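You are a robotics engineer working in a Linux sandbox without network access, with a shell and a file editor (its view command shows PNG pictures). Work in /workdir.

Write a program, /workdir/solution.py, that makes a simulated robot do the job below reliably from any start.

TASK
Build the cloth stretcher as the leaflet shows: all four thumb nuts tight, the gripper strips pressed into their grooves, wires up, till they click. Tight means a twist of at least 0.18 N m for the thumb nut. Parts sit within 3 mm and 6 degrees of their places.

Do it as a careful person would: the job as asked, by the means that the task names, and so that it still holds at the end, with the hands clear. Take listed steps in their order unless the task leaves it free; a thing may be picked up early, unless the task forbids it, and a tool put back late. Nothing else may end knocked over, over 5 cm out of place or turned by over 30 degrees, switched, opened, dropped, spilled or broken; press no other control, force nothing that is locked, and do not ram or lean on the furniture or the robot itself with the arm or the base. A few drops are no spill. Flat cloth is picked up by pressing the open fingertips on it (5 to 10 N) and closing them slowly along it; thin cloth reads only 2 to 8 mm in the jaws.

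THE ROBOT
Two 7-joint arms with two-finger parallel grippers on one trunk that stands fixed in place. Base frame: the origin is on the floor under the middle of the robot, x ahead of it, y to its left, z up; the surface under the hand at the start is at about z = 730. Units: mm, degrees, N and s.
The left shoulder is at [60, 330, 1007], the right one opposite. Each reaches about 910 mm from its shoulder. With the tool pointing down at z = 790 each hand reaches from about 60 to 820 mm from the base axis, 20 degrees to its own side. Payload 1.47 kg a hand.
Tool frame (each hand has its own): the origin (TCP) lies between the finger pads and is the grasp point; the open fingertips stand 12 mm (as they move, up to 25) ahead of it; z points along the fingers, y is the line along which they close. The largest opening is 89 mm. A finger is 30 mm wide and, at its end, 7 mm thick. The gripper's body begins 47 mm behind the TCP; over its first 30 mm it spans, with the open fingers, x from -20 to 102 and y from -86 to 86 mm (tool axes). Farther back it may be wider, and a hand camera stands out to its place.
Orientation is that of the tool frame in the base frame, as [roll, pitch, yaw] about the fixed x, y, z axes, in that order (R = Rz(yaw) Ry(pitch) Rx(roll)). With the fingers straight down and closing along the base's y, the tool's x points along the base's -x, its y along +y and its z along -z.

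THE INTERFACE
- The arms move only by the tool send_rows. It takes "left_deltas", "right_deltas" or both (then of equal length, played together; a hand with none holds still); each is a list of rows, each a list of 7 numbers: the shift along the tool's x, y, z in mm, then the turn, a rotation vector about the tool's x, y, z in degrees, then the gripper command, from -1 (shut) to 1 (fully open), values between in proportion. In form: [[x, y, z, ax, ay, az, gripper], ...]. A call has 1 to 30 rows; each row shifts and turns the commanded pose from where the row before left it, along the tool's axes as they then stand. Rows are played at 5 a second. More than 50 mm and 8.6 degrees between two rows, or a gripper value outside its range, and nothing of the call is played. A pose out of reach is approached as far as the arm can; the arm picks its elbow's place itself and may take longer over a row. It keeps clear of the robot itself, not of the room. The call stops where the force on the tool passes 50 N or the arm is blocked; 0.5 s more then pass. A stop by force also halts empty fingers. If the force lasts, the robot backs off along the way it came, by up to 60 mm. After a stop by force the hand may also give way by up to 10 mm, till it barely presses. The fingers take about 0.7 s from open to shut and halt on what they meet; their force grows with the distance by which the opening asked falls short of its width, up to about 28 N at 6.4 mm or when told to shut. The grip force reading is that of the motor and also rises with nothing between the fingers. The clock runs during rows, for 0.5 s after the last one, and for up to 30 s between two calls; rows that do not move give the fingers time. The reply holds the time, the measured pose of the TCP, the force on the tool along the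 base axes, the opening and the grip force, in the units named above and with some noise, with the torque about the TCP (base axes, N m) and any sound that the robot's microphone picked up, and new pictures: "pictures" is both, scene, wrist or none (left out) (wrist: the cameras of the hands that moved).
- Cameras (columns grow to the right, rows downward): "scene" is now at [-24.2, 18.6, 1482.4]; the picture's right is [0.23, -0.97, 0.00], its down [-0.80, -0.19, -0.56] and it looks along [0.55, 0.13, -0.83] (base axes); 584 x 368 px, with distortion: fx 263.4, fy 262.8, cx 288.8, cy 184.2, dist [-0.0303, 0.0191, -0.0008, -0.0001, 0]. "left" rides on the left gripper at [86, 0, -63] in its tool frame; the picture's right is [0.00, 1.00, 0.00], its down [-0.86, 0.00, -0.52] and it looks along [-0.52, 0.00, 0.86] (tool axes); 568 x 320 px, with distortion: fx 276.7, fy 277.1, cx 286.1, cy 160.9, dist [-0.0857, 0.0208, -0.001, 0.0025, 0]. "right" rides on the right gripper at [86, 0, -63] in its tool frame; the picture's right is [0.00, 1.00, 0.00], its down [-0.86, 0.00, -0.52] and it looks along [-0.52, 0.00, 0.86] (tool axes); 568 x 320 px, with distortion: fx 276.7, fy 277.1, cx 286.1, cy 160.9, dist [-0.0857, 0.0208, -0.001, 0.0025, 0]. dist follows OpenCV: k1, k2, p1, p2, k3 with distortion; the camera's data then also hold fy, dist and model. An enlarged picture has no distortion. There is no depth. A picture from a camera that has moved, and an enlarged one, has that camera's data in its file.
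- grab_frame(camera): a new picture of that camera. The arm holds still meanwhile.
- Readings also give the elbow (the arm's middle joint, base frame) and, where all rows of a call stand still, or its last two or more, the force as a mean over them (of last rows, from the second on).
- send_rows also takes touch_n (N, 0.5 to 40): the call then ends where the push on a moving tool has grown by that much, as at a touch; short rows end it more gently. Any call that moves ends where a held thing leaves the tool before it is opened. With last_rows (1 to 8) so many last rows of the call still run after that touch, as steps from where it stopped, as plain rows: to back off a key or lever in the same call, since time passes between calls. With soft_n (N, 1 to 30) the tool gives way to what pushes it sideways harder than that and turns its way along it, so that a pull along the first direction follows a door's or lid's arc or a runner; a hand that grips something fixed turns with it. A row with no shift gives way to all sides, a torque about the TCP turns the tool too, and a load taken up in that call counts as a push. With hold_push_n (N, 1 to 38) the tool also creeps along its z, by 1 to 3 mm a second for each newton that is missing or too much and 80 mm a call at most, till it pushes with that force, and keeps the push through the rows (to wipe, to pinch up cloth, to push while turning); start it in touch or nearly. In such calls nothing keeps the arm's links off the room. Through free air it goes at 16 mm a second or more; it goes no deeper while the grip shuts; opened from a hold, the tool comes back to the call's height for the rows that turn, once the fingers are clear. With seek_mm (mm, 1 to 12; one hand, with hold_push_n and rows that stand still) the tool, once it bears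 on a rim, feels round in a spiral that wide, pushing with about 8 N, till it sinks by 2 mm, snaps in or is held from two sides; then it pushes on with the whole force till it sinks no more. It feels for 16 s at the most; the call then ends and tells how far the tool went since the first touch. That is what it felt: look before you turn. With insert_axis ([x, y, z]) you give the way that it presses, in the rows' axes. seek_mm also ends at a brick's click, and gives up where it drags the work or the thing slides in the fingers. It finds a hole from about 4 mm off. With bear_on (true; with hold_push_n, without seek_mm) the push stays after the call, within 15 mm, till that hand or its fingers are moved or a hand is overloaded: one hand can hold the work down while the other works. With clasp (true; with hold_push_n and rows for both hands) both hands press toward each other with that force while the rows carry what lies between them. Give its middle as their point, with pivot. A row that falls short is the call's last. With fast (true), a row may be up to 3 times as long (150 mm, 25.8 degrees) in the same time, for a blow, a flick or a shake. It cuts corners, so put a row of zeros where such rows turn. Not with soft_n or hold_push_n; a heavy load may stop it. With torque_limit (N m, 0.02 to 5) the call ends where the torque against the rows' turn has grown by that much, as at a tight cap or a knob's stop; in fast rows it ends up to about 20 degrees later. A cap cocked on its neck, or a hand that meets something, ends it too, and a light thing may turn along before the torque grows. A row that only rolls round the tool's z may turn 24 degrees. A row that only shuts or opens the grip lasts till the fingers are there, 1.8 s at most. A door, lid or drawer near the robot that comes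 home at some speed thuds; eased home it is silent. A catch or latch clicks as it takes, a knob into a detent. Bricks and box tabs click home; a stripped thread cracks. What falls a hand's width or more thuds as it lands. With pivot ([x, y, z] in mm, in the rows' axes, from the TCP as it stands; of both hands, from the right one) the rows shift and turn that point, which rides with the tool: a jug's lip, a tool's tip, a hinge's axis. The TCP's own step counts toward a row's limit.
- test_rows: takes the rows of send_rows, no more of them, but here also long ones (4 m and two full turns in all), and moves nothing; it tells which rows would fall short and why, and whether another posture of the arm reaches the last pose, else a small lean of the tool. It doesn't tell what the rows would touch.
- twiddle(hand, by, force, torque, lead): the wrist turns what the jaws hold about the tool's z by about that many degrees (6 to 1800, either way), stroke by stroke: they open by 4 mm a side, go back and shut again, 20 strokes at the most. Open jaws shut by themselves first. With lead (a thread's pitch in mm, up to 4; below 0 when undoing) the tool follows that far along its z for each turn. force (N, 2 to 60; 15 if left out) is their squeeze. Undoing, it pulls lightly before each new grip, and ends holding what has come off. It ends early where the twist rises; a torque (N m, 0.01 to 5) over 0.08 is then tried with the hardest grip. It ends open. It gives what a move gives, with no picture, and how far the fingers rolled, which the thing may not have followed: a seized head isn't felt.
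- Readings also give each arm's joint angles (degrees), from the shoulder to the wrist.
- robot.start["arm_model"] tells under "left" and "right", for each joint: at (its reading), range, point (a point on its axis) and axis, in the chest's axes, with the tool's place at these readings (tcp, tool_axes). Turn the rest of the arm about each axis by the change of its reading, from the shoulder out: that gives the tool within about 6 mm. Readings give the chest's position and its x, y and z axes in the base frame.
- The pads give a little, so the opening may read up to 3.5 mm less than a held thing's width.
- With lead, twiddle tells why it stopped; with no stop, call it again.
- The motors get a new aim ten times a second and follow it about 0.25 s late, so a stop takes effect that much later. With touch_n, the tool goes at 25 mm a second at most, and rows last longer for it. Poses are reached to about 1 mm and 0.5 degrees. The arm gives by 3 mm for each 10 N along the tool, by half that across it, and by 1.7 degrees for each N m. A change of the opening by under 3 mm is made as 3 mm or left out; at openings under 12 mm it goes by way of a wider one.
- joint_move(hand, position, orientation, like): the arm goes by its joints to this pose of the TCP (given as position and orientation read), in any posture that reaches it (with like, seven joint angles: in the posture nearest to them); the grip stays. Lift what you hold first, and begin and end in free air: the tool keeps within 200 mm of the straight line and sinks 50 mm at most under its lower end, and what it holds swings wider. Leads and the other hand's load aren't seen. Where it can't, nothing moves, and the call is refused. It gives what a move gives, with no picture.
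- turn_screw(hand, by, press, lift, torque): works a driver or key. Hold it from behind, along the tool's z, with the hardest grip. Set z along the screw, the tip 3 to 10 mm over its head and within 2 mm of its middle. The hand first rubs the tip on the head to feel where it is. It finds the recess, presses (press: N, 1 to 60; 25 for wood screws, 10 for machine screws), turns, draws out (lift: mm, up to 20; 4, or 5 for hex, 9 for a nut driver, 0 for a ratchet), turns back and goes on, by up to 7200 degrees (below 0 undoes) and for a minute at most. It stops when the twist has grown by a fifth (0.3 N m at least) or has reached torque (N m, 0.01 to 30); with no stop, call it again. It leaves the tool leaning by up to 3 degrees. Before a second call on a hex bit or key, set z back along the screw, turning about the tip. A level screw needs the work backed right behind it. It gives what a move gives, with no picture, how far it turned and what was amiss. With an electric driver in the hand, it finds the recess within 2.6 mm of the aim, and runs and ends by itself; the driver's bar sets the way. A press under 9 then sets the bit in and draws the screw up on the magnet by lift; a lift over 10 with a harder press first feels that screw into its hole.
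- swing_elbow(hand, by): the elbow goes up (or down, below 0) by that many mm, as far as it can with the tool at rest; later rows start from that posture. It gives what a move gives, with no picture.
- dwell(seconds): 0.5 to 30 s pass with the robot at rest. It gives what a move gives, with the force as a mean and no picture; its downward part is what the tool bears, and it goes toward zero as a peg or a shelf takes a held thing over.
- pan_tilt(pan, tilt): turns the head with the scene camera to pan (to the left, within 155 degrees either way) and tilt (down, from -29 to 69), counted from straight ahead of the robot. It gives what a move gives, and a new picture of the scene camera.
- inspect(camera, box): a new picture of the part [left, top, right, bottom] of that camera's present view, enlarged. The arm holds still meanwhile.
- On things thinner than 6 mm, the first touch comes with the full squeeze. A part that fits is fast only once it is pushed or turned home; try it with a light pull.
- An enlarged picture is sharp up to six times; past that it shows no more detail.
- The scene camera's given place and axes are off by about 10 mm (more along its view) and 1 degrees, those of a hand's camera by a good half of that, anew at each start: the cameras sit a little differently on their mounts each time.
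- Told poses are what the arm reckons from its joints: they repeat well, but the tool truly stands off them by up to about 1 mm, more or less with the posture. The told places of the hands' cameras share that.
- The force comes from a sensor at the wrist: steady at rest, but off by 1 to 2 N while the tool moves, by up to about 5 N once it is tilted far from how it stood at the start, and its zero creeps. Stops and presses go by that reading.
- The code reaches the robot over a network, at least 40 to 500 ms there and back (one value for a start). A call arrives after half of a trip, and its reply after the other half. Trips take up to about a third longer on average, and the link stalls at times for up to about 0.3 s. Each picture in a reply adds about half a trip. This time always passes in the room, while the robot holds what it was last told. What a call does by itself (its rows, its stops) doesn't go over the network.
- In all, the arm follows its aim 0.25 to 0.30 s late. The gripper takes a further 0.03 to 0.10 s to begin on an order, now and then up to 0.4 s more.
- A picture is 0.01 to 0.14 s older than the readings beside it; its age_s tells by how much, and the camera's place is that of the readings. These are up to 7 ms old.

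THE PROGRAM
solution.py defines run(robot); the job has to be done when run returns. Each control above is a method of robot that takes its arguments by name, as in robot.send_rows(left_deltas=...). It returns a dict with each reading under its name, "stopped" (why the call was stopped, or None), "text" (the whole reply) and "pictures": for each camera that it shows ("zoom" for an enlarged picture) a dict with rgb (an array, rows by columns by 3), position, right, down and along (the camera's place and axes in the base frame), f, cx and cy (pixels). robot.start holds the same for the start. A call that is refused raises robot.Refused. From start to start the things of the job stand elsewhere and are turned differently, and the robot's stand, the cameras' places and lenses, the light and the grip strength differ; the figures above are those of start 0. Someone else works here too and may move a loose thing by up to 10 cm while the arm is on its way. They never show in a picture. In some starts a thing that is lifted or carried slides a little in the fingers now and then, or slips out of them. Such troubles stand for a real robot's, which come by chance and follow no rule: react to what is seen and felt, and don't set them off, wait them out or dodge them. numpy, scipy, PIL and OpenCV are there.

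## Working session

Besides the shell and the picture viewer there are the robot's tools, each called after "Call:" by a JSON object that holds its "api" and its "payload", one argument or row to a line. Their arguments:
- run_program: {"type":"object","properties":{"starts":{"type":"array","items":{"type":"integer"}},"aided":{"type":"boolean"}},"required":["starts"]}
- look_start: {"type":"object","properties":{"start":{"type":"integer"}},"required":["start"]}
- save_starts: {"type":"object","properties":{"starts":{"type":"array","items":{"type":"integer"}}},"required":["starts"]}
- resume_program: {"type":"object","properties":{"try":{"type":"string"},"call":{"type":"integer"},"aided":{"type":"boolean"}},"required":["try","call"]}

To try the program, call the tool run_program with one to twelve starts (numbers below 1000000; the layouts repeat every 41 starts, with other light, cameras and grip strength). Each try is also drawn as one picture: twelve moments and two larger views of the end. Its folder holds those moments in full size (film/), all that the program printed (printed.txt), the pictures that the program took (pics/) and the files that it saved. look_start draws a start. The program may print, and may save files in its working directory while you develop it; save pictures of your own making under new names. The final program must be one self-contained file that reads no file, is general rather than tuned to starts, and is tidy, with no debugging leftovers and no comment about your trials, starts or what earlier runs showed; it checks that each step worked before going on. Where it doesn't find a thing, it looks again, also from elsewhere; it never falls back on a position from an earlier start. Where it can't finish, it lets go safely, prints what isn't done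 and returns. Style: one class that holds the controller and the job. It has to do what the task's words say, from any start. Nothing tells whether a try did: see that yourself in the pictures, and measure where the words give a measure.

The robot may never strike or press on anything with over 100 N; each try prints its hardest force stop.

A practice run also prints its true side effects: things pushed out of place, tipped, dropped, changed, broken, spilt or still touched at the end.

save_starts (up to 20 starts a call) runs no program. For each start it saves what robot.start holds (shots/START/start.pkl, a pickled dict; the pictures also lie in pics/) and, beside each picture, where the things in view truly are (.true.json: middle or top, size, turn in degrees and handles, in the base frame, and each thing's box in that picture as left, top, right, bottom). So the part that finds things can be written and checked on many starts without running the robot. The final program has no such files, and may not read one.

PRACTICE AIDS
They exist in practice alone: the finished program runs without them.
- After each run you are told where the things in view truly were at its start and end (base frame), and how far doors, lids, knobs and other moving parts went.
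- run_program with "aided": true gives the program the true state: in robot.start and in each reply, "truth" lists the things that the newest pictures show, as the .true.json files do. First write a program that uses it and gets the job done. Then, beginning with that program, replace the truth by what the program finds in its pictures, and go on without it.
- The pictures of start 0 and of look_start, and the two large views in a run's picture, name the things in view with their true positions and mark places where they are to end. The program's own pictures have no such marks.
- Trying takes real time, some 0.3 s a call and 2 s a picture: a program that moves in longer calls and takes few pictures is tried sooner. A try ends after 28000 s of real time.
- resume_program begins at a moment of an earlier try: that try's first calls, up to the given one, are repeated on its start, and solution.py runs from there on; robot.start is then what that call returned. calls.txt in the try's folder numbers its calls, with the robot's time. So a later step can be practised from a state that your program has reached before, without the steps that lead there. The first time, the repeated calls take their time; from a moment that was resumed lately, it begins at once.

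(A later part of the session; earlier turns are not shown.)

View /tmp/a.png

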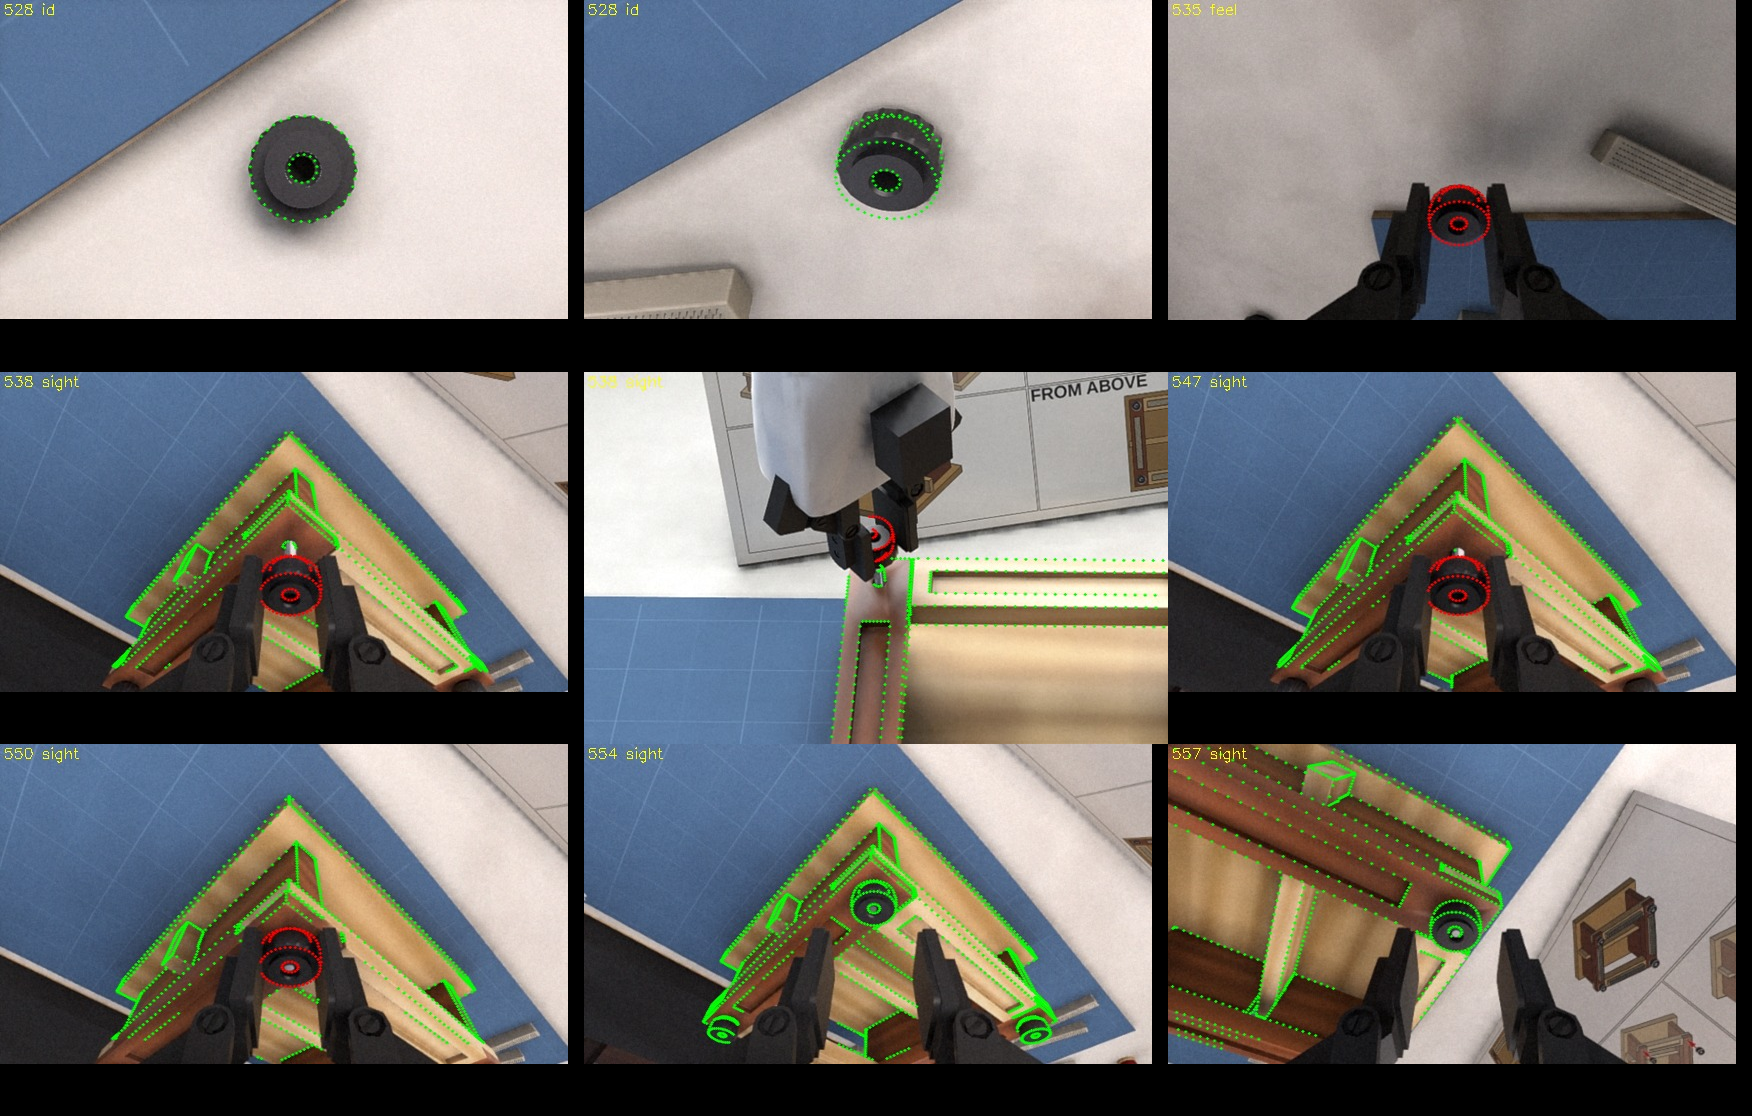

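```bash
cd /workdir && cat src/30_find.py
```

```text
    # ------------------------------------------------------------ finding things

    def colours(self, view):
        """How much each pixel looks like each colour of the kit, from 0 to 1."""
        if 'colours' not in view.cache:
            smooth = cv2.GaussianBlur(view.picture['rgb'].astype(np.float32), (0, 0), .9)
            log, glare = np.log(smooth + 3), ramp(smooth[..., 0], 205, 250)
            if view.camera not in self.white:
                neutral = log[(np.ptp(log, axis=2) < .3) & (log[..., 1] >= np.percentile(log[..., 1], 60))]
                self.white[view.camera] = np.median(neutral - neutral[:, 1:2], axis=0)
            red, light, blue = cv2.split(log - self.white[view.camera] * (1 - glare[..., None]))
            red, warm = red - light, red - blue
            mat = warm < -.4
            light = light - (np.median(light[mat]) + .72 if mat.mean() > .05 else np.percentile(light, 80))
            reddish = ramp(red - .52 * warm, -.012, .012)
            view.cache['colours'] = {
                'pale': ramp(warm + .16 * glare, .2, .28) * ramp(red - .33 * warm + .05 * glare, -.085, -.045) * (1 - reddish),
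                'brown': ramp(red, .07, .15) * reddish * ramp(light, .45, .15),
                'black': ramp(light, -.1, -.7) * ramp(warm, -.3, -.2) * ramp(warm, .3, .2),
                'grey': ramp(warm, -.2, -.05) * ramp(warm, .4, .3) * (.2 + ramp(warm, -.05, .25) + 1.3 * ramp(light, .1, -.9)),
                'blue': ramp(warm, -.2, -.35), 'wood': ramp(warm, .1, .4), 'vivid': ramp(red, .6, .8)}
        return view.cache['colours']

    def overhead(self, views, colour, cells, height, masked=()):
        """A map of one colour at a height above the table, each cell from the view that has it most centrally."""
        points = np.dstack([cells, np.full(cells.shape[:2], self.table + height)])
        result, nearest = np.zeros(cells.shape[:2], np.float32), np.full(cells.shape[:2], 1.)
        for view in views:
            camera = self.camera_of(view)
            pixels = project(view.picture, apply(inverse(camera), points))
            off_centre = abs(2 * pixels / view.picture['rgb'].shape[1::-1] - 1).max(2)
            hands = [(view.tools[hand], gripper_boxes(view.widths[hand]) + [[-5], [5]]) for hand in HANDS]
            free = 1 - silhouette(view.picture, camera, placed(*hands, *masked))
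            result = np.where(off_centre < nearest, sample(self.colours(view)[colour] * free, pixels), result)
            nearest = np.minimum(nearest, off_centre)
        return result

    def sightings(self, views, kind, middle, span, count, masked=()):
        """Likely poses of a kind of part within span (x, y) of middle, by colour and size, the best first."""
        shape = SHAPES[kind]
        pitch = 4 if kind == 'base' else 2
        x, y = (np.arange(c - s, c + s, pitch) for c, s in zip(middle, span))
        cells = np.dstack(np.meshgrid(x, y))
        low, high = (self.overhead(views, shape.colour, cells, 5 + share * shape.size[2], masked) for share in (.25, .9))
        image, scales = (np.minimum(low, high) * 2 + low + high) / 4, (.95, 1, 1.05, 1.1) if kind == 'base' else (1,)
        match, headings = max((bar_matches(image, *scale * shape.size[:2] - (4, 3), pitch) for scale in scales), key=lambda maps: maps[0].max())
        found = []
        while len(found) < count and match.max() > .2:
            cell = np.unravel_index(match.argmax(), match.shape)
            pose = shift(*cells[cell], self.table + 6) @ turn(z=headings[cell])
            found.append(Spot(pose, match[cell]))
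            offset = abs((cells - cells[cell]) @ pose[:2, :2])
            match[(offset < (.6 * shape.size[0], 9 if kind == 'cheek' else .6 * shape.size[1] + 4)).all(2)] = 0
        return found

    def clues(self, view, kind):
        """Four maps of a view: a kind's colour, patches of it that no known part explains, and unexplained edges with their angle doubled."""
        shape, picture, camera = SHAPES[kind], view.picture, self.camera_of(view)
        covers = [(view.tools[hand], gripper_boxes(view.widths[hand]) + [[-4], [4]]) for hand in HANDS]
        covers += [(part.pose, part.shape.bulk + [[-2], [2]]) for part in self.loose()]
        alike = [(self.pose_of(part), part.shape.bulk + [[-1], [1]]) for part in self.built() if part.shape.colour in LOOK_ALIKES[shape.colour]]
        free, unexplained = (1 - silhouette(picture, camera, placed(*solids)) for solids in (covers, covers + alike))
        colour, scale = self.colours(view)[shape.colour].clip(0, 1) * free, picture['f'] / max(norm((camera - self.base.pose)[:3, 3]), 200)
        small, large = (cv2.morphologyEx(colour * unexplained, cv2.MORPH_OPEN, np.ones((int(size * scale) | 1,) * 2))
                        for size in (7, 1.6 * shape.size[1:].max()))
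        log = np.log(cv2.GaussianBlur(picture['rgb'].astype(np.float32), (0, 0), .8) + 35)
        dx, dy = (1000 * cv2.Sobel(log, -1, *order) for order in ((1, 0), (0, 1)))
        grain = max(np.median(np.hypot(dx, dy).max(2)), 35)
        edges = cv2.Canny(np.int16(dx), np.int16(dy), 2 * grain, 3.5 * grain, L2gradient=True) // 255 * free
        for part in [self.mat, *self.built()]:
            points, tangents, _ = self.visible(view, part, self.built())
            dashes = project(picture, apply(inverse(camera), points[:, None] + tangents[:, None] * [[-5], [5]]))
            cv2.polylines(edges, list(np.int32(dashes.round())), False, 0, 3)
        doubled = unit(np.dstack([(dy * dy - dx * dx).sum(2), -2 * (dx * dy).sum(2)])) * edges[..., None]
        return Record(view=view, camera=camera, scale=scale, maps=np.dstack([colour, small - large, doubled]).astype(np.float32))

    @staticmethod
    def support(clues, shape, states, blur):
        """How well the clues, blurred by some mm, show a part in each state (middle, roll, pitch, yaw), and show it end where it should."""
        lines = ((0, 0),) if blur > 6 or shape.colour == 'black' else ((0, 0), (1, 1), (1, -1), (-1, 1), (-1, -1))
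        marks = np.float32([[(x, y, z) for x in (-1.35, -.92, -.6, -.3, 0, .3, .6, .92, 1.35)] for y, z in lines] * shape.size / 2)
        points = np.einsum('nij,lkj->nlki', np.float32(Rotation.from_euler('xyz', states[:, 3:], degrees=True).as_matrix()), marks)
        points, stands = points + np.float32(states[:, None, None, :3]), {}
        for clue in clues:
            pixels = project(clue.view.picture, apply(inverse(clue.camera), points))
            seen = sample(cv2.GaussianBlur(clue.maps, (0, 0), blur * clue.scale), pixels.reshape(1000, -1, 2)).reshape(*pixels.shape[:3], 4)
            colour, patch, cosine, sine = np.moveaxis(seen, -1, 0) * within(clue.view.picture, pixels)
            x, y = np.moveaxis(unit(pixels[:, :, -1:] - pixels[:, :, :1]), -1, 0)
            edge = 2.5 * blur * clue.scale * (cosine * (x * x - y * y) + sine * 2 * x * y)
            edge = ramp(edge[:, 0], 0, 1.5) if len(lines) == 1 else 1.5 * ramp(edge[:, 1:], 0, 1).mean(1)
            vote = np.minimum(1.5 * colour[:, 0], 1) * edge * (shape.colour != 'black') + .7 * patch[:, 0]
            stands[id(clue.view.station)] = np.maximum(stands.get(id(clue.view.station), 0), vote)
        votes = sum(stands.values()) / len(stands)
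        return votes[:, 1:-1].mean(1) - .25 * votes[:, [0, -1]].sum(1)

    def triangulate(self, views, kind, middle, span, count):
        """Likely poses of a kind of part at any height and slope, from views from several stands."""
        def distinct(count, room):
            left, found = match.copy(), []
            for _ in range(count):
                found.append(left.argmax())
                offset = (states - states[found[-1]])[:, :3] @ (turn(z=states[found[-1], 5]))[:3, :3]
                same = (abs(offset) < (room * shape.size[0] / 60 + 8, room, room)).all(1)
                left[same & ((abs(wrap(states[:, 5] - states[found[-1], 5], 180)) < room / 2) | (kind == 'nut'))] = -1
            return found

        if len({id(view.station) for view in views}) < 2:
            return []
        shape, chance, clues = SHAPES[kind], np.random.default_rng(0), [self.clues(view, kind) for view in views]
        states = chance.uniform(np.r_[np.subtract(middle, span), self.table + 6, -90, -40, -90],
                                np.r_[np.add(middle, span), self.table + 135, 90, 40, 90], (150000, 6))
        match = self.support(clues, shape, states, 9) * self.on_table(states[:, :3])
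        for blur, spread, seeds in ((7, 1, 150), (4, .6, 60), (2.5, .3, 30), (1.5, .15, 12)):
            states = np.repeat(states[distinct(seeds, 12)], 12000 // seeds, 0)
            ways = np.c_[np.cos(np.radians(states[:, 5])), np.sin(np.radians(states[:, 5])), np.zeros((len(states), 4))]
            states += spread * (chance.normal(0, (7, 7, 7, 50, 5, 5), states.shape) + ways * chance.normal(0, shape.size[0] / 8, (len(states), 1)))
            match = self.support(clues, shape, states, blur) * self.on_table(states[:, :3])
        return [Spot(frame(Rotation.from_euler('xyz', states[k, 3:] * (kind != 'nut'), degrees=True).as_matrix(), states[k, :3]), match[k], True)
                for k in distinct(count, 20) if match[k] > .12]

    def leaflet(self):
        return [(fixture.pose, fixture.boxes) for fixture in self.fixtures if fixture.boxes is LEAFLET]

    def on_table(self, points):
        """Which points are over the table and not in the leaflet."""
        return np.all([inside(apply(inverse(self.mat.pose), points), TABLE_TOP),
                       *[~inside(apply(inverse(pose), points), spans + [[8, 0, 0], [0, 0, 0]]) for pose, spans in self.leaflet()]], axis=0)

    def ground(self, point):
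        """The height of the base, the mat or the table under a point."""
        return self.table + max((height for thing, height in ((self.mat, 8), (self.base, 26))
                                 if (abs(apply(inverse(thing.pose), point)[:2]) < thing.shape.size[:2] / 2).all()), default=0)

    def rested(self, kind, spot, roll):
        """A part at a spot, rolled about its length; on the ground unless the spot is aloft."""
        part = self.new_part(kind, spot.pose @ turn(x=roll) @ shift(*-SHAPES[kind].middle))
        if not spot.aloft:
            part.pose[2, 3] += self.ground(spot.pose[:3, 3]) - lowest(part.pose, part.shape.bulk)
        return part

    def tint(self, views, part):
        """How far the part's place in the views has the part's colour."""
        values, others = [], self.bystanders([part])[1:]
        for view in views:
            camera, points = self.camera_of(view), apply(self.pose_of(part, view.tools), part.shape.filling)
            colour = sample(self.colours(view)[part.shape.colour], project(view.picture, apply(inverse(camera), points[None])))[0]
            values += list(colour[self.in_sight(view, camera, points, [(self.pose_of(other, view.tools), other.shape.solid) for other in others])])
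        return float(np.clip(values, 0, 1).mean()) if values else 0.

    def showing(self, views, point, room):
        """The views that may show something within room of the point."""
        local = [apply(inverse(self.camera_of(view)), point) for view in views]
        return [view for view, p in zip(views, local)
                if within(view.picture, project(view.picture, p), -room * view.picture['f'] / max(p[2], 1))]

    def candidates(self, views, kind, spots, rolls, flat=False):
        """Parts fitted at each spot in each roll, with scores from 0 to 1."""
        found = []
        for spot, roll in itertools.product(spots, rolls):
            part = self.rested(kind, spot, roll)
            near = self.showing(views, spot.pose[:3, 3], part.shape.size[0] / 2)
            sigma = (12, 4, 4, 12, 3, 3) if spot.aloft else (11 if kind == 'strip' else 6, 4, 2.5, 5, 2, 2)
            sigma = (4, 4, 3, 14, 14, 1) if kind == 'nut' else sigma
            part.likeness = self.search(near, part, spot.pose[:3, :3], (4, .6, .5, .1, .1, 1) if flat else sigma)
            part.fit = self.fit(near, [part], [(part, (1, 1, .7, .1, .1, 1) if flat else (3, 3, 2, 6, 6, 3))],
                                (1.2, 1) if flat else (2.5, 1.8, 1.2, 1))[0]
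            part.tint, part.match = self.tint(near, part), spot.match
            part.score = min(part.fit.share * (1.25 if kind == 'nut' else 1), 1) * ramp(part.tint, .2, .65) * ramp(part.fit.count, 10, 30)
            found.append(part)
        return found

    def find_leaflet(self, view):
        """Finds the leaflet behind the mat by the pattern of its drawings, as something to keep clear of."""
        wood = cv2.GaussianBlur(self.colours(view)['wood'], (0, 0), 2.5)
        x, y = np.meshgrid(np.arange(120, 380, 3.), np.arange(-200, 200, 3.))
        feet = apply(self.mat.pose, np.c_[x.ravel(), y.ravel(), 0 * x.ravel()])
        options = []
        for angle in range(-30, 31, 2):
            axes = (self.mat.pose @ turn(z=angle))[:3, :3]
            drawn, blank = (sample(wood, project(view.picture, apply(inverse(self.camera_of(view)), feet[:, None] + spots @ axes.T)))
                            for spots in (DRAWN, BLANK))
            match = drawn.mean(1) - blank.mean(1)
            options.append((match.max(), angle, frame(axes, feet[match.argmax()])))
        match, _, pose = max(options)
        return Record(pose=pose, boxes=LEAFLET) if match > .15 else None

    def lock_on(self, views, error):
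        """Finds the base in views from one stand and sets an error frame of theirs so that it shows in its known place."""
        base, known, stand = self.base, self.base.pose, views[0].stand
        spots = self.sightings(views, 'base', known[:2, 3], (230, 230), 1)
        if not spots:
            raise Trouble('the base is not in sight')
        start = shift(*(spots[0].pose - known)[:2, 3]) @ known
        sight, options = start[:3, 3] - self.camera_of(views[0])[:3, 3], []
        for depth in (-.025, 0, .025):
            base.pose = shift(*depth * sight) @ start
            self.search(views, base, swing(UP, sight)[:3, :3], (3, 3, 6, .7, .7, 1))
            result = self.fit(views, [base], [(base, (5, 5, 8, 1, 1, 1))], (3, 2, 1.3, 1))[0]
            options.append((result.evidence, depth, base.pose))
        base.pose = known
        error.pose = inverse(stand) @ known @ inverse(max(options)[2]) @ stand @ error.pose
        return max(options)[0]

    def scene_views(self):
        """The table in enlarged pictures from the head."""
        middle, station = self.base.pose[:3, 3], Record(pose=np.eye(4), kind='error')
        return [view for x, y in itertools.product((-110, 200), (-520, -200, 120, 440))
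                if (view := self.zoom_on('scene', middle + [(x + a, y + b, 0) for a in (-160, 160) for b in (-165, 165)], station=station))]

    def find_parts(self, views, kinds, middle, span, remembered=()):
        """Adds the loose parts that the views show, as many of each kind as are missing. Remembered ones go before doubtful ones."""
< truncated lines 212-300 >
...]).argmax()
        up = part.pose[:3, axis] * np.sign(part.pose[2, axis])
        clear = gap(placed((part.pose, part.shape.bulk)), placed((self.mat.pose, self.mat.shape.solid))) > 1
        if angle_between(up, UP) > 14 or not (clear or self.ground(middle) > self.table) or (part.kind == 'nut' and axis != 2):
            return False
        pose = shift(*middle) @ swing(up, UP) @ shift(*-middle) @ part.pose
        drop = lowest(pose, part.shape.bulk) - self.ground(middle)
        if abs(drop) < 5:
            part.pose = shift(z=-drop) @ pose
        return abs(drop) < 5

    def identify(self, views, kind, spot):
        """The part at a spot, in the rest pose that fits the views best."""
        if kind == 'nut':
            spot = spot._replace(pose=frame(self.mat.pose[:3, :3], spot.pose[:3, 3]))
            poses = [(0, 0), (0, 180), *itertools.product(range(0, 360, 90), (28, 55)), *itertools.product(range(0, 360, 30), [90])]
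        else:
            poses = [(0, roll) for roll in ((0, 30, -30, 90) if kind == 'strip' else (0, 30, -30, 90, -90, 180))]
        part = self.best_try(views, kind, [(spot._replace(pose=spot.pose @ turn(z=yaw)), roll) for yaw, roll in poses])
        for _ in range(3 * spot.aloft):
            further = self.best_try(views, kind, [(spot._replace(pose=aloft_spot(part).pose), roll) for roll in (0, 180, 25, -25, 90, -90)])
            if further.rank <= part.rank:
                break
            part = further
        return part

    def best_try(self, views, kind, guesses):
        return max((self.try_pose(views, kind, *guess) for guess in guesses), key=rank_of)

    def by_edges(self, views, kind, spot, roll, sigma):
        """A close guess for try_pose, from a search that goes by edges alone."""
        part = self.rested(kind, spot, roll)
        self.search(views, part, spot.pose[:3, :3], sigma, colour_weight=0)
        return aloft_spot(part), 0, True

    def look_harder(self, views, rough, part):
        """Tries spots all round a rough pose and all that the views suggest, then small changes of the best; returns the best fit."""
        kind, spot = rough.kind, level_spot(rough)
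        if kind == 'nut':
            further = [(Spot(shift(x, y) @ spot), roll) for x in (-12, 0, 12) for y in (-12, 0, 12) for roll in (0, 180)]
        else:
            further = [(Spot(spot @ shift(x, y) @ turn(z=yaw)), 0)
                       for x in (-55, -28, 0, 28, 55) for y in (-9, 0, 9) for yaw in (-13, -6, 0, 6, 13)]
        lead = self.best_try(views, kind, further)
        spots = [Spot(level_spot(lead)), aloft_spot(rough)]
        for finder in self.sightings, self.triangulate:
            spots += finder(views, kind, spot[:2, 3], [rough.shape.size[0] / 2 + 50] * 2, 2)
        lying = [self.by_edges(views, kind, Spot(start @ shift(0, y)), roll, (min(11, rough.shape.size[0] / 6), 5, .3, .05, .05, 3))
                 for start in (spot, level_spot(lead)) for y in (0, -10, 10) for roll in (0, 90)]
        part = max(part, lead, self.best_try(views, kind, lying), *[self.identify(views, kind, spot) for spot in spots], key=rank_of)
        part = max(part, self.identify(views, kind, aloft_spot(part)), key=rank_of)
        steps = np.random.default_rng(0).normal(0, (3, 2.5, 2, 14, 14 if kind == 'nut' else 2.5, 2), (60, 6))
        for step, roll in zip(steps, itertools.cycle((0, 0, 0, 180))):
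            near = Spot(aloft_spot(part).pose @ shift(*step[:3]) @ turn(*step[3:]), aloft=True)
            guess = self.by_edges(views, kind, near, roll, (3, 2, 2, 5, 5 if kind == 'nut' else 2, 2))
            part = max(part, self.try_pose(views, kind, *guess), key=rank_of)
        return part

    def pin_down(self, views, rough):
        """The part at or about a rough pose, on the ground or on other things."""
        kind = rough.kind
        part = self.identify(views, kind, Spot(level_spot(rough)))
        if part.fit.share < .8 or part.tint < .6 or (kind == 'strip' and part.wired < .93):
            part = self.look_harder(views, rough, part)
        part.fit = self.fit(views, [part], [(part, (2, 2, 2, 4, 4, 2)), *self.stations(views)], (1.5, 1, .7, .7))[0]
        leaning, extent = part.pose, corners(part)
        if self.level(part):
            flat = self.fit(views, [part], [(part, (2, 2, .7, .05, .05, 2)), *self.stations(views)], (1.5, 1, .7, .7))[0]
            if flat.share < part.fit.share - .12 and abs(corners(part) - extent).max() > 3:
                part.pose = leaning
        return part

    def teeter(self, part):
        """How far a bar with nothing to lean on is from lying flat on the ground."""
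        points = corners(part)
        grounds = [self.ground(point) for point in (*points, *apply(part.pose, part.shape.filling[:25]))]
        props = [(self.pose_of(other), other.shape.bulk) for other in self.parts] + [(f.pose, f.boxes) for f in self.fixtures[1:]]
        leans = np.ptp(grounds) > 0 or gap(placed((part.pose, part.shape.bulk)), placed((self.mat.pose, CHEEK_STANDS), *props), 5) < 4
        return 0 if leans or part.kind == 'nut' else np.sort(points[:, 2])[3] - grounds[0]

    def try_pose(self, views, kind, spot, roll, flat=False):
        """A part fitted from this spot and roll, with its rank among such tries. A strip's wires tell its upper side."""
        part = self.candidates(views, kind, [spot], [roll], flat)[0]
        ground = [(shift(z=self.table), boxes((-2000, 2000, -2000, 2000, -100, 0))), (self.mat.pose, self.mat.shape.solid)]
        ground += [(self.pose_of(other), other.shape.solid) for other in self.built()]
        body = placed((part.pose, part.shape.solid if kind == 'nut' else part.shape.bulk))
        sunk, afloat = -gap(body, placed(*ground)), gap(body, self.obstacles())
        unsupported = max(ramp(afloat, 4, 10), ramp(self.teeter(part), 2.5, 6))
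        plausible = (1 - .5 * ramp(sunk, 2.5, 12)) * (1 - .25 * unsupported) * ramp(part.fit.count, -50, 110)
        part.rank, part.score = (part.fit.share + part.likeness / 2) * ramp(part.tint, .2, .5) * plausible, part.score * plausible
        if kind == 'strip':
            upper, left, lower, right = (self.wires(views, part, face) for face in (0, 90, 180, 270))
            if (lower or 0) > WIRY or (upper is not None and upper < WIRY):
                part.pose = part.pose @ shift(z=part.shape.size[2]) @ turn(x=180)
            part.wired = max(upper or 0, lower or 0)
            part.rank += .4 * ramp(part.wired, .35, .9) - .2 - .3 * (max(left or 0, right or 0) > max(part.wired, WIRY)) - .1 * (part.pose[2, 2] < -.5)
        return part

    def calibrate(self):
        """Finds the base, then corrects the mounts of all three cameras on it."""
        for pan in (0, 35, -35):
            self.call('pan_tilt', pan=pan, tilt=52)
            wide = self.snap('scene')
            spots = self.sightings([wide], 'base', (550, 0), (450, 750), 1)
            if spots and spots[0].match > .5:
                break
        else:
            raise Trouble('the base is not in sight')
        if pan:
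            self.call('pan_tilt', pan=heading(spots[0].pose[:3, 3]), tilt=52)
            self.snap('scene')
        base = self.base = self.new_part('base', shift(z=2) @ spots[0].pose)
        base.sure, self.parts = True, [base]
        close, options = [self.zoom_on('scene', corners(base), 30)], []
        for yaw in wrap(heading(base.pose[:3, 0]) + np.array([0, 90]), 180):
            base.pose = shift(*base.pose[:3, 3]) @ turn(z=yaw)
            options.append((self.lock_on(close, Record(pose=np.eye(4))), yaw))
        base.pose = shift(*base.pose[:3, 3]) @ turn(z=max(options)[1])
        views = []
        for hand in HANDS:
            self.colours(self.snap(hand))
            for twist, tilt in ((-130, 31), (-45, 0), (45, 31), (130, 0)):
                middle = base.pose[:3, 3]
                toward = (turn(z=heading(middle - self.shoulder[hand]) + twist * SIDE[hand]) @ turn(y=tilt))[:3, 2]
                self.travel(hand, self.viewpoint(hand, middle, 380, self.about(toward), twist * SIDE[hand]).pose)
                views.append(self.zoom_on(hand, corners(base), 40))
                self.lock_on(views[-1:], views[-1].station)
            self.park(hand)
        free = [(base, (30, 30, 3, .2, .2, 5)), *[(self.mount[hand], (6, 6, 9, .6, .6, .6)) for hand in HANDS]]
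        if self.fit(views, [base], free + self.stations(views, but_last=False), (2, 1.5, 1, .7, .7))[0].share < .75:
            raise Trouble('the cameras do not agree on the base')
        base.pose = shift(*base.pose[:3, 3]) @ turn(z=heading(base.pose[:3, 0]))
        self.table = base.pose[2, 3] - 8
        views, error = self.scene_views(), (self.mount['scene'], (10, 10, 15, 1, 1, 1))
        self.lock_on(views, self.mount['scene'])
        self.fit(views, [base], [error], (2, 1.3))
        self.find_mat(views)
        self.fit(views, [base, self.mat], [error, (self.mat, (5, 5, .2, .02, .02, 1))], (3, 2.5, 2, 1.5, 1))
        self.take_stock(self.snap('scene'), views)

    def find_mat(self, views):
        cells = np.dstack(np.meshgrid(np.arange(-300, 300, 3.), np.arange(-600, 600, 3.))) + self.base.pose[:2, 3]
        blue = cv2.morphologyEx(np.uint8(self.overhead(views, 'blue', cells, 8) > .5), cv2.MORPH_OPEN, np.ones((5, 5)))
        if blue.sum() < 3000:
            raise Trouble('the mat is not in sight')
        middle, size, angle = cv2.minAreaRect(np.float32(cells[blue > 0]))
        self.mat = self.new_part('mat', shift(*middle, self.table) @ turn(z=wrap(angle + 90 * (size[0] > size[1]), 180)))
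        self.search(views, self.mat, np.eye(3), (4, 4, .1, .01, .01, .4))

    def survey(self):
        """Looks over the whole table anew, with the arms out of the way."""
        for hand in HANDS:
            self.park(hand)
        views = self.scene_views()
        self.locate_base(views, [(self.base, (3, 3, .3, .02, .02, 1))])
        self.take_stock(self.snap('scene'), views)

    def built(self):
        return [part for part in self.parts if part is self.base or part.carrier == 'base']

    def locate_base(self, views, frames, without=None):
        """Fits the base with all that is on it; if it has been moved, looks for it further afield."""
        base, before, options = self.base, self.base.pose, []
        for sigma in (0, 4, 8):
            base.pose = before
            for spot in self.sightings(views, 'base', before[:2, 3], (260, 260), 1) if sigma == 8 else ():
                yaw = wrap(heading(spot.pose[:3, 0]) - heading(before[:3, 0]), 90)
                base.pose = shift(*(spot.pose - before)[:2, 3]) @ before @ turn(z=yaw)
            if sigma:
                self.search(views, base, np.eye(3), (sigma, sigma, .3, .02, .02, sigma / 3))
            results = self.fit(views, [part for part in self.built() if part is not without], frames, (4, 2.5, 1.5, 1))
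            overall = sum(result.share * result.count for result in results) / max(1, sum(result.count for result in results))
            options.append((max(overall, results[0].share - .1), sigma, base.pose))
            if options[-1][0] > .7:
                return
        share, _, base.pose = max(options)
        if share < .5:
            base.pose = before
            raise Trouble('the base does not show where it was')

    def unseen(self):
        """The kinds of which not all parts are accounted for."""
        return [kind for kind in SEARCH_ORDER if sum(part.kind == kind for part in self.parts) < len(PLACES[kind])]

    def sweep(self):
        """Looks for missing parts with the hand cameras, from above and aslant: about the stretcher first, then all over the table."""
        last = self.releases[-1][1] if self.releases else self.base.pose[:3, 3]
        middles = sorted((apply(self.mat.pose, (x, y, 0)) for y in (-600, -320, -30, 300, 520) for x in (-110, 170)), key=lambda point: norm(point - last))
        for stage, middle in enumerate([self.base.pose[:3, 3] + 40 * UP] + middles):
            views = []
            for toward in ((0, 0, 1), (0, .7, 1), (-.7, 0, 1), (0, -.7, 1)) if self.unseen() else ():
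                stand = self.best_viewpoint(middle, 400, self.about(np.array(toward)), across=self.mat.pose[:3, 1])
                if stand.cost < np.inf:
                    self.park(OTHER[stand.hand])
                    self.travel(stand.hand, stand.pose, optional=True)
                    views += [self.snap(stand.hand)] if views else self.tiles(stand.hand)
            if views:
                if stage == 0:
                    self.locate_base(views, [(self.base, (2, 2, .5, .1, .1, .5)), *self.stations(views)])
                known = len(self.parts)
                self.find_parts(views, self.unseen(), middle[:2], (230, 260))
                self.verify(self.parts[known:])

    def verify(self, parts):
        for part in parts:
            with contextlib.suppress(Trouble):
                self.examine(part)

    def loose(self, kind=None):
        return [part for part in self.parts if part is not self.base and not part.carrier and kind in (None, part.kind)]

    def examine(self, rough, again=True):
        """Looks closely at a loose part from above and aslant, again if it turns up elsewhere; returns it as it truly lies."""
        kind, middle, along = rough.kind, apply(rough.pose, rough.shape.middle), rough.pose[:3, 0]
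        distance, across = (200, None) if kind == 'nut' else (280, along)
        marks, solids = apply(rough.pose, rough.shape.filling[:30]), self.obstacles([rough])
        aims = [(aim, 6 * hidden(marks, middle + distance * aim, solids).mean()) for aim in apply(turn(z=heading(along)), SIGHT_LINES)]
        above = self.best_viewpoint(middle, distance, [(aim, cost + angle_between(aim, UP) / 12) for aim, cost in aims], across=across)
        parallax = [norm(aim - above.aim if kind == 'nut' else np.cross(aim - above.aim, along)) for aim, _ in aims]
        aims = [(aim, cost + 4 * ramp(step, .65, 0)) for (aim, cost), step in zip(aims, parallax)]
        hand, views = above.hand, []
        self.park(OTHER[hand])
        self.grip[hand] = 1.
        for stand in above, self.viewpoint(hand, middle, distance, aims, across=across):
            self.travel(hand, stand.pose)
            views.append(self.zoom_on(hand, corners(rough), 20 if (again and rough.score > .8) or kind == 'nut' else 60))
        self.parts = [part for part in self.parts if part is not rough]
        part = self.pin_down(views, rough)
        enough = (1.48 if kind == 'nut' else 1.38) - .08 * self.vain_searches
        if part.fit.share + part.rank / 2 < enough or not self.on_table(apply(part.pose, [part.shape.middle])):
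            self.mirages.append((kind, middle))
            raise Trouble(f'no {kind} lies where one was seen')
        part.sure = part.examined = True
        self.parts.append(part)
        return self.examine(part, False) if again and norm(apply(part.pose, part.shape.middle) - middle) > 15 else part
```

```bash
cd /workdir && cat src/20_see.py; sed -n 330,389p src/00_head.py; cat t27.py; cat t43.py
```

```text
    # ------------------------------------------------------------ taking pictures

    def snap(self, camera, box=None, station=None):
        """A view: a picture with the poses of the hands. Views from one stand share a station."""
        if box is None:
            picture = self.call('grab_frame', camera=camera)['pictures'][camera]
        else:
            picture = self.call('inspect', camera=camera, box=[int(round(edge)) for edge in box])['pictures']['zoom']
        tools = {hand: self.tool(hand) for hand in HANDS}
        stand = told_camera(picture)
        if camera in HANDS:
            self.told_mount.setdefault(camera, inverse(tools[camera]) @ stand)
            stand = tools[camera] = stand @ inverse(self.told_mount[camera])
        else:
            self.scene_pose = stand
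        limbs = [pair for hand in HANDS if hand != camera for pair in self.limbs(hand)]
        return Record(picture=picture, camera=camera, stand=stand, tools=tools, limbs=limbs, cache={},
                      widths={hand: self.width(hand) for hand in HANDS}, station=station or Record(pose=np.eye(4), kind='error'))

    def limbs(self, hand):
        """The forearm and the upper arm, as they may hide things."""
        elbow = self.elbow(hand, None)
        links = limb(apply(self.tool(hand), (0, 0, -WRIST_BACK)), elbow), limb(elbow, self.shoulder[hand])
        return [(where, spans + [[-25], [25]]) for where, spans in links]

    def lens(self, camera):
        """A camera's pose on its hand, as told and then corrected."""
        return self.told_mount[camera] @ self.mount[camera].pose

    def camera_of(self, view, steady=False):
        """The camera's pose; steady leaves out the arm's error, which a held part shares."""
        return view.stand @ (np.eye(4) if steady else view.station.pose) @ self.lens(view.camera)

    def zoom_on(self, camera, points, margin=8., station=None, most=6.):
        """An enlarged view of the place of these points, or None if they are out of sight."""
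        lens = self.robot.start['pictures'][camera]
        height, width = lens['rgb'].shape[:2]
        pose = (self.tool(camera) if camera in HANDS else self.scene_pose) @ self.lens(camera)
        local = apply(inverse(pose), np.reshape(points, (-1, 3)))
        pixels = project(lens, local)
        seen = within(lens, pixels, -60)
        if not within(lens, pixels).any():
            return None
        room = margin * lens['f'] / local[seen, 2].min()
        low, high = np.maximum(pixels[seen].min(0) - room, 0), np.minimum(pixels[seen].max(0) + room, (width, height))
        size = np.array([width, height]) * min(1, max(1 / most, *(high - low) / (width, height)))
        corner = np.clip((low + high - size) / 2, 0, (width, height) - size)
        return self.snap(camera, np.r_[corner, corner + size], station)

    def tiles(self, camera):
        """The camera's whole view as four enlarged pictures."""
        height, width = self.robot.start['pictures'][camera]['rgb'].shape[:2]
        station = Record(pose=np.eye(4), kind='error')
        return [self.snap(camera, np.array([x, y, x + .53, y + .53]) * (width, height, width, height), station)
                for x in (0, .47) for y in (0, .47)]

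    @staticmethod
    def about(toward):
        """Directions to look from, each with a cost for straying from this one."""
        return [(aim, angle_between(aim, toward) / 12) for aim in (unit(toward), *SIGHT_LINES)]

    def viewpoint(self, hand, target, distance, aims, twist=None, across=None, beside=()):
        """The best pose from which the hand's camera sees the target, from one of the aims (direction, cost)."""
        mount, now = self.lens(hand), self.polar(hand, self.tool(hand))
        bearing = heading(target - self.shoulder[hand])
        options = []
        for (aim, cost), roll in itertools.product(aims, range(-150, 151, 15)):
            axes = swing(-UP, -aim) @ turn(z=bearing + roll - 90) @ FINGERS_DOWN
            pose = frame(axes[:3, :3], target + distance * aim) @ inverse(mount)
            polar = self.polar(hand, pose)
            cost += self.strain(hand, pose) + ((lean / 34) ** 4 if (lean := norm(polar[3:5])) < 52 else np.inf)
            cost += abs(polar[5] - now[5]) / 150 if twist is None else abs(polar[5] - twist) / 20
            if across is not None:
                cost += 3 * (1 - (axes[:3, 0] @ across) ** 2)
            options.append((cost, len(options), pose, aim))
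        room = self.obstacles(extra=beside or self.whole_arm(OTHER[hand], self.rest_pose(OTHER[hand]), 10))
        for cost, _, pose, aim in sorted(options):
            if cost < np.inf and self.clearance(hand, pose, room) > 25:
                return Record(pose=pose, cost=cost, hand=hand, aim=aim)
        return Record(pose=None, cost=np.inf, hand=hand, aim=UP)

    def best_viewpoint(self, *wishes, **options):
        return min((self.viewpoint(hand, *wishes, **options) for hand in HANDS), key=lambda stand: stand.cost)

    # ------------------------------------------------------------ fitting models to pictures

    def visible(self, view, part, others):
        """The part's edge points and tangents that show in the view, in the robot's frame."""
        pose = self.pose_of(part, view.tools)
        camera = self.camera_of(view, part.carrier == view.camera)
        points, tangents = outline(part.shape, apply(inverse(pose), camera[:3, 3]))
        points, tangents = apply(pose, points), tangents @ pose[:3, :3].T
        solids = [(self.pose_of(other, view.tools), other.shape.solid if other is part else other.shape.bulk) for other in others]
        keep = self.in_sight(view, camera, points, solids) & (abs((unit(points - camera[:3, 3]) * tangents).sum(1)) < .97)
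        return points[keep], tangents[keep], camera

    @staticmethod
    def in_sight(view, camera, points, solids):
        """Which points show in the view, past these solids and the arms."""
        keep = within(view.picture, project(view.picture, apply(inverse(camera), points)), 4)
        hands = [(view.tools[hand], gripper_boxes(view.widths[hand])[:8 if hand == view.camera else 13] + [[-1.5, 0, -1], [1.5, 0, 1.5]])
                 for hand in HANDS]
        if keep.any():
            keep[keep] = ~hidden(points[keep], camera[:3, 3], placed(*solids, *hands, *view.limbs))
        return keep

    def bystanders(self, parts):
        """These parts and the known ones near enough to hide them."""
        return parts + [other for other in self.parts if not any(other is part for part in parts) and other.sure
                        and (other.carrier in HANDS or any(apart(self.pose_of(other), self.pose_of(part))[0] < 300 for part in parts))]

    def fit(self, views, parts, free, reaches=(5, 3, 1.8, 1, .7)):
        """Moves the free frames, given as (frame, six sigmas), till the parts' edges lie on those in the views.

        Returns the share of each part's visible edge points that found an edge, and their number.
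        """
        others = self.bystanders(parts)
        slots = {id(thing): 6 * k for k, (thing, _) in enumerate(free)}
        sigma = np.concatenate([np.array(s, float) for _, s in free] + [[]])
        moved = np.concatenate([np.r_[thing.pose[:3, 3], rotation_of(thing.pose)] * (thing.kind == 'error') for thing, _ in free] + [[]])
        for reach in reaches:
            tracks = [self.track(view, part, others, reach, slots) for view in views for part in parts]
            tracks = [track for track in tracks if track]
            step = np.zeros(len(sigma))
            for narrow in (.7, .45, .3):
                normal, pull = np.diag(sigma ** -2.), -moved / sigma ** 2
                for track in tracks:
                    miss = track.offsets - (track.jacobian @ step[track.columns])[:, None]
                    spread = max(narrow * reach * track.scale, .8)
                    likely = np.minimum(track.strengths, .08) ** .7 * np.exp(-.5 * (miss / spread) ** 2)
                    pick = np.arange(len(miss)), likely.argmax(1)
                    track.miss, track.strength = miss[pick], track.strengths[pick]
                    weight = np.clip(track.strength / .03 - .15, 0, 1) / (1 + (2 * track.miss / spread) ** 2) ** 2
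                    weight = weight / (.8 + .3 * track.scale + .3 * spread) ** 2
                    weighted = track.jacobian.T * weight
                    normal[np.ix_(track.columns, track.columns)] += weighted @ track.jacobian
                    pull[track.columns] += weighted @ track.offsets[pick]
                step = np.linalg.solve(normal, pull) if len(sigma) else step
            moved += step
            for thing, _ in free:
                thing.pose = nudged(thing.pose, step[slots[id(thing)]:][:6])
        results = []
        for part in parts:
            hits = np.concatenate([np.clip(t.strength / .015 - .4, 0, 1) * (abs(t.miss) < .7 + .35 * t.scale)
                                   for t in tracks if t.part is part] + [[]])
            results.append(Record(share=hits.sum() / max(len(hits), 1), count=len(hits), evidence=(hits - .4).sum()))
        return results

    def search(self, views, part, axes, sigma, colour_weight=1.5):
        """Tries many steps of a part, of about sigma along and round these axes, and takes the best by edges and colour."""
        basis = np.kron(np.eye(2), axes) * sigma
        others, reach = self.bystanders([part]), 2 * max(sigma[:3]) + 3
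        tracks = [track for view in views if (track := self.track(view, part, others, reach, {id(part): 0}))]
        borders = [self.colour_border(track) for track in tracks]
        chance, best = np.random.default_rng(0), np.zeros((1, 6))
        for spread, blur in ((1, 3), (.4, 1.8), (.2, 1.2), (.1, .8)):
            steps = np.repeat(best, 1200 // len(best), 0)
            steps = np.r_[best, steps + spread * chance.standard_normal(steps.shape)]
            score = -(steps ** 2).sum(1) * (1 + .005 * sum(len(track.strengths) for track in tracks))
            for track, border in zip(tracks, borders):
                width = max(blur * track.scale / track.pitch, 1)
                edges = cv2.GaussianBlur(ramp(track.strengths, .005, .07) ** .7, (0, 1), width, borderType=cv2.BORDER_CONSTANT)
                profile = (np.tanh(2.5 * width * edges) + colour_weight * border).astype(np.float32)
                across = np.float32(track.jacobian @ basis / track.pitch) @ np.float32(steps.T) + (profile.shape[1] - 1) / 2
                down = np.repeat(np.arange(len(profile), dtype=np.float32)[:, None], len(steps), 1)
                score += cv2.remap(profile, across, down, cv2.INTER_LINEAR).sum(0)
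            best = steps[np.argsort(-score)[:30]]
        part.pose = nudged(part.pose, basis @ best[0])
        return score.max() / max(1, sum(len(track.strengths) for track in tracks))

    def colour_border(self, track):
        """How well the part's colour ends at each offset from the points of its silhouette."""
        view, part, count = track.view, track.part, track.strengths.shape[1]
        mask = silhouette(view.picture, track.camera, placed((self.pose_of(part, view.tools), part.shape.solid)))
        before, after = (np.float32(sample(mask, (track.pixels + s * 3 * track.scale * track.normals)[:, None])) for s in (-1, 1))
        line = track.pixels[:, None] + track.pitch * (np.arange(count) - (count - 1) / 2)[:, None] * track.normals[:, None]
        half = int(5 * track.scale / track.pitch) + 1
        colour = sample(self.colours(view)[part.shape.colour], line)
        return (before - after) * cv2.filter2D(colour, -1, np.r_[np.ones(half), 0, -np.ones(half)][None] / half, borderType=cv2.BORDER_REPLICATE)

    def track(self, view, part, others, reach, slots):
        """The picture's edges near a part's edge points, and how those points move with the free frames."""
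        points, tangents, camera = self.visible(view, part, others)
        if len(points) < 3:
            return None
        local = apply(inverse(camera), points)
        pixels = project(view.picture, local)
        slopes = np.stack([project(view.picture, local + .1 * axis) - pixels for axis in camera[:3, :3]], 2) * 10
        normals = unit((slopes @ tangents[..., None])[..., 0])[:, ::-1] * (1, -1)
        gradient = (normals[:, None] @ slopes)[:, 0]
        scale = view.picture['f'] / np.median(local[:, 2])
        offsets, strengths, pitch = edges_near(view, pixels, normals, max(3., 1.3 * reach * scale))
        pose, own = self.pose_of(part, view.tools), part.carrier == view.camera
        chain = [(part, pose, 1), (self.mount[view.camera], camera, -1)]
        if not own:
            chain.append((view.station, view.stand @ view.station.pose, -1))
        if part.carrier == 'base':
            chain.append((self.base, self.base.pose, 1))
        columns, blocks = [], [np.zeros((len(points), 0))]
        for thing, where, sign in chain:
            if id(thing) in slots:
                axes = where[:3, :3] @ thing.pose[:3, :3].T
                columns += range(slots[id(thing)], slots[id(thing)] + 6)
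                blocks += [sign * gradient @ axes, sign * np.radians(np.cross(points - where[:3, 3], gradient) @ axes)]
        return Record(part=part, view=view, camera=camera, pixels=pixels, normals=normals, offsets=offsets, strengths=strengths,
                      scale=scale, pitch=pitch, columns=np.array(columns, int), jacobian=np.concatenate(blocks, axis=1))

    @staticmethod
    def stations(views, sigma=(.4, .4, .4, .05, .05, .05), but_last=True):
        """The arm's small errors at each stand, as free frames; the last stand is the reference."""
        found = list({id(view.station): view.station for view in views}.values())
        return [(station, sigma) for station in (found[:-1] if but_last else found)]

    @staticmethod
    def new_part(kind, pose):
        return Record(kind=kind, shape=SHAPES[kind], pose=pose, carrier=None, sure=False, examined=False, fast=False, place=None, score=1.)

    return np.where(points[..., 2:] > 5, pixels.reshape(points.shape[:-1] + (2,)), -1e4)


def within(picture, pixels, margin=3):
    height, width = picture['rgb'].shape[:2]
    return ((pixels > margin - .5) & (pixels < (width - .5 - margin, height - .5 - margin))).all(-1)


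def sample(image, pixels):
    return cv2.remap(image, pixels.astype(np.float32), None, cv2.INTER_LINEAR, borderMode=cv2.BORDER_REPLICATE)


def silhouette(picture, camera, solids):
    """1 where one of the placed boxes shows in the picture, else 0."""
    mask = np.zeros(picture['rgb'].shape[:2], np.uint8)
    signs = np.array(list(itertools.product((-1, 1), repeat=3)))
    for middle, axes, half in zip(*solids):
        corners = apply(inverse(camera), middle + (signs * half) @ axes.T)
        if corners[:, 2].min() > 10:
            cv2.fillConvexPoly(mask, cv2.convexHull(project(picture, corners).clip(-5000, 5000).astype(np.int32)), 1)
    return mask


def bar_matches(image, length, width, pitch):
    """The best match of a bar, brighter than its surroundings, at each cell of a map, and its heading."""
    rows, columns = image.shape
    side = int(np.hypot(rows, columns))
    long, wide, band = (2 * int(size / pitch / 2) + 1 for size in (length, width, 7))
    best, headings = np.full(image.shape, -1, np.float32), np.zeros(image.shape, np.float32)
    for angle in np.linspace(0, 180, 2 if length == width < 50 else 45, endpoint=False):
        warp = cv2.getRotationMatrix2D((columns / 2, rows / 2), angle, 1)
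        warp[:, 2] += (side - columns) / 2, (side - rows) / 2
        turned = cv2.warpAffine(image, warp, (side, side))
        inside, flank, cap = (cv2.blur(turned, size) for size in ((long, wide), (long, band), (band, wide)))
        match = inside.copy()
        for beside, size, axis in ((flank, wide, 0), (cap, long, 1)):
            one, other = (np.roll(beside, s * ((size + band) // 2 + int(7 / pitch)), axis) for s in (-1, 1))
            match -= .12 * (one + other) + .22 * np.maximum(one, other)
        match = cv2.warpAffine(match, warp, (columns, rows), flags=cv2.INTER_LINEAR | cv2.WARP_INVERSE_MAP)
        headings[match > best] = angle
        best = np.maximum(best, match)
    return best, headings


def edges_near(view, pixels, normals, reach):
    """Offsets and strengths of the colour edges along each normal, within reach pixels."""
    level = int(np.clip(np.ceil(np.log2(reach / 16)), 0, 4))
    if level not in view.cache:
        view.cache[level] = cv2.GaussianBlur(view.picture['rgb'].astype(np.float32), (0, 0), .8 * 1.6 ** level)
    step = .6 * 1.7 ** level
    offsets = step * np.arange(-int(reach / step) - 2, int(reach / step) + 3)
    line = pixels[:, None] + offsets[:, None] * normals[:, None]
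    aside = (normals[:, ::-1] * (1, -1))[:, None] * 1.2 * 1.5 ** level
    profile = sum(sample(view.cache[level], line + k * aside) for k in (-1, 0, 1)) / 3
    slope = np.linalg.norm(profile[:, 2:] - profile[:, :-2], axis=2)
    before, middle, after = slope[:, :-2], slope[:, 1:-1], slope[:, 2:]
    peak = (middle >= before) & (middle > after)
    fine = .5 * (before - after) / np.minimum(before - 2 * middle + after, -1e-9)
    return offsets[2:-2] + step * np.where(peak, fine, 0), peak * middle / (np.linalg.norm(profile[:, 2:-2], axis=2) + 70), step

from ol import *
import multiprocessing as mp
def getid(run,n):
    j,V=load(f'runs/{run}/st/{n:04d}_id.pkl');j.note=lambda*a:0
    rough=getattr(j,'rough',None)
    if rough is None:
        kind=[r for r in pickle.load(open('/tmp/rows.pkl','rb')) if r[0]==run and r[1]==n][0][2]
        sp=j.spot[0] if isinstance(j.spot,tuple) else j.spot
        rough=j.new_part(kind,sp@shift(*-SHAPES[kind].middle))
    rough.shape=SHAPES[rough.kind]
    for v in V: v.station.pose=np.eye(4)
    return j,V,rough
def show(j,V,p,size=380):
    mid=apply(p.pose,p.shape.middle)
    return [crop(j,v,[p],mid,half=max(30,p.shape.size[0]*.58),size=size) for v in V]
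def one(c):
    run,n=c;j,V,rough=getid(run,n);t=time.process_time();p=j.pin_down(V,rough)
    ims=show(j,V,p);cv2.putText(ims[0],f'{run[4:]} {n} {p.kind} {p.fit.share:.2f}',(3,14),0,.5,(0,255,255),1)
    return f"{run} {n} {p.kind} {fmt(p.pose)} sh{p.fit.share:.2f} ti{p.tint:.2f} n{p.fit.count} rk{p.rank:.2f} {time.process_time()-t:.0f}s",ims
if __name__=='__main__':
    cv2.setNumThreads(1);A=sys.argv[1:];C=[(a.split(':')[0].replace('_','_start'),int(a.split(':')[1])) for a in A];ims=[]
    with mp.Pool(2) as P:
        for r,im in P.imap(one,C): print(r,flush=True);ims+=im
    sheet(ims,4,'/tmp/a.png')
"""re-identify logged parts that were not plain cases, compare with the logged pose"""
from t27 import *
def one(a):
    run,n,kind,pose,sh,rej=a
    try: j,V,rough=getid(run,n)
    except Exception as e: return None
    t=time.process_time();p=j.pin_down(V,rough);old=shift(*pose[:3])@turn(*pose[3:])
    d=norm(apply(p.pose,p.shape.middle)-apply(old,p.shape.middle));a=angle_between(p.pose[:3,2],old[:3,2])
    return run,n,kind,d,a,sh,p.fit.share,p.fit.share+p.rank/2,angle_between(p.pose[:3,2],UP),angle_between(old[:3,2],UP),getattr(p,'wired',0),p.fit.count,time.process_time()-t
if __name__=='__main__':
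    cv2.setNumThreads(1);A=[]
    for d in sorted(glob.glob('runs/03[45]_*')):
        seen=[]
        for l in open(d+'/log.txt'):
            m=re.match(r'(\d+) t\d+ identify \{kind=(.*) pose=\[([^\]]*)\].*share=(\S+).*tilt (\S+)',l)
            if m and float(m[4])>.5 and (float(m[4])<.84 or float(m[5])>1) and os.path.exists(f'{d}/st/{int(m[1]):04d}_id.pkl'):
                q=np.array(m[3].split(),float)
                if not any(norm(q[:3]-s[:3])<25 for s in seen): A.append((d[5:],int(m[1]),m[2],q,float(m[4]),0));seen.append(q)
    print(len(A),flush=True)
    with mp.Pool(2) as P: R=[r for r in P.imap(one,A) if r]
    pickle.dump(R,open('/tmp/reid.pkl','wb'))
    for r in R:
        if r[3]>1.5 or r[4]>5 or 1.3<r[7]<1.5: print(r[0][:3]+'_'+r[0][9:]+':%d'%r[1],r[2][:2],'d%.0f a%.0f sh %.2f>%.2f tot %.2f tilt %.0f<%.0f w%.2f n%d %.0fs'%r[3:],flush=True)
```

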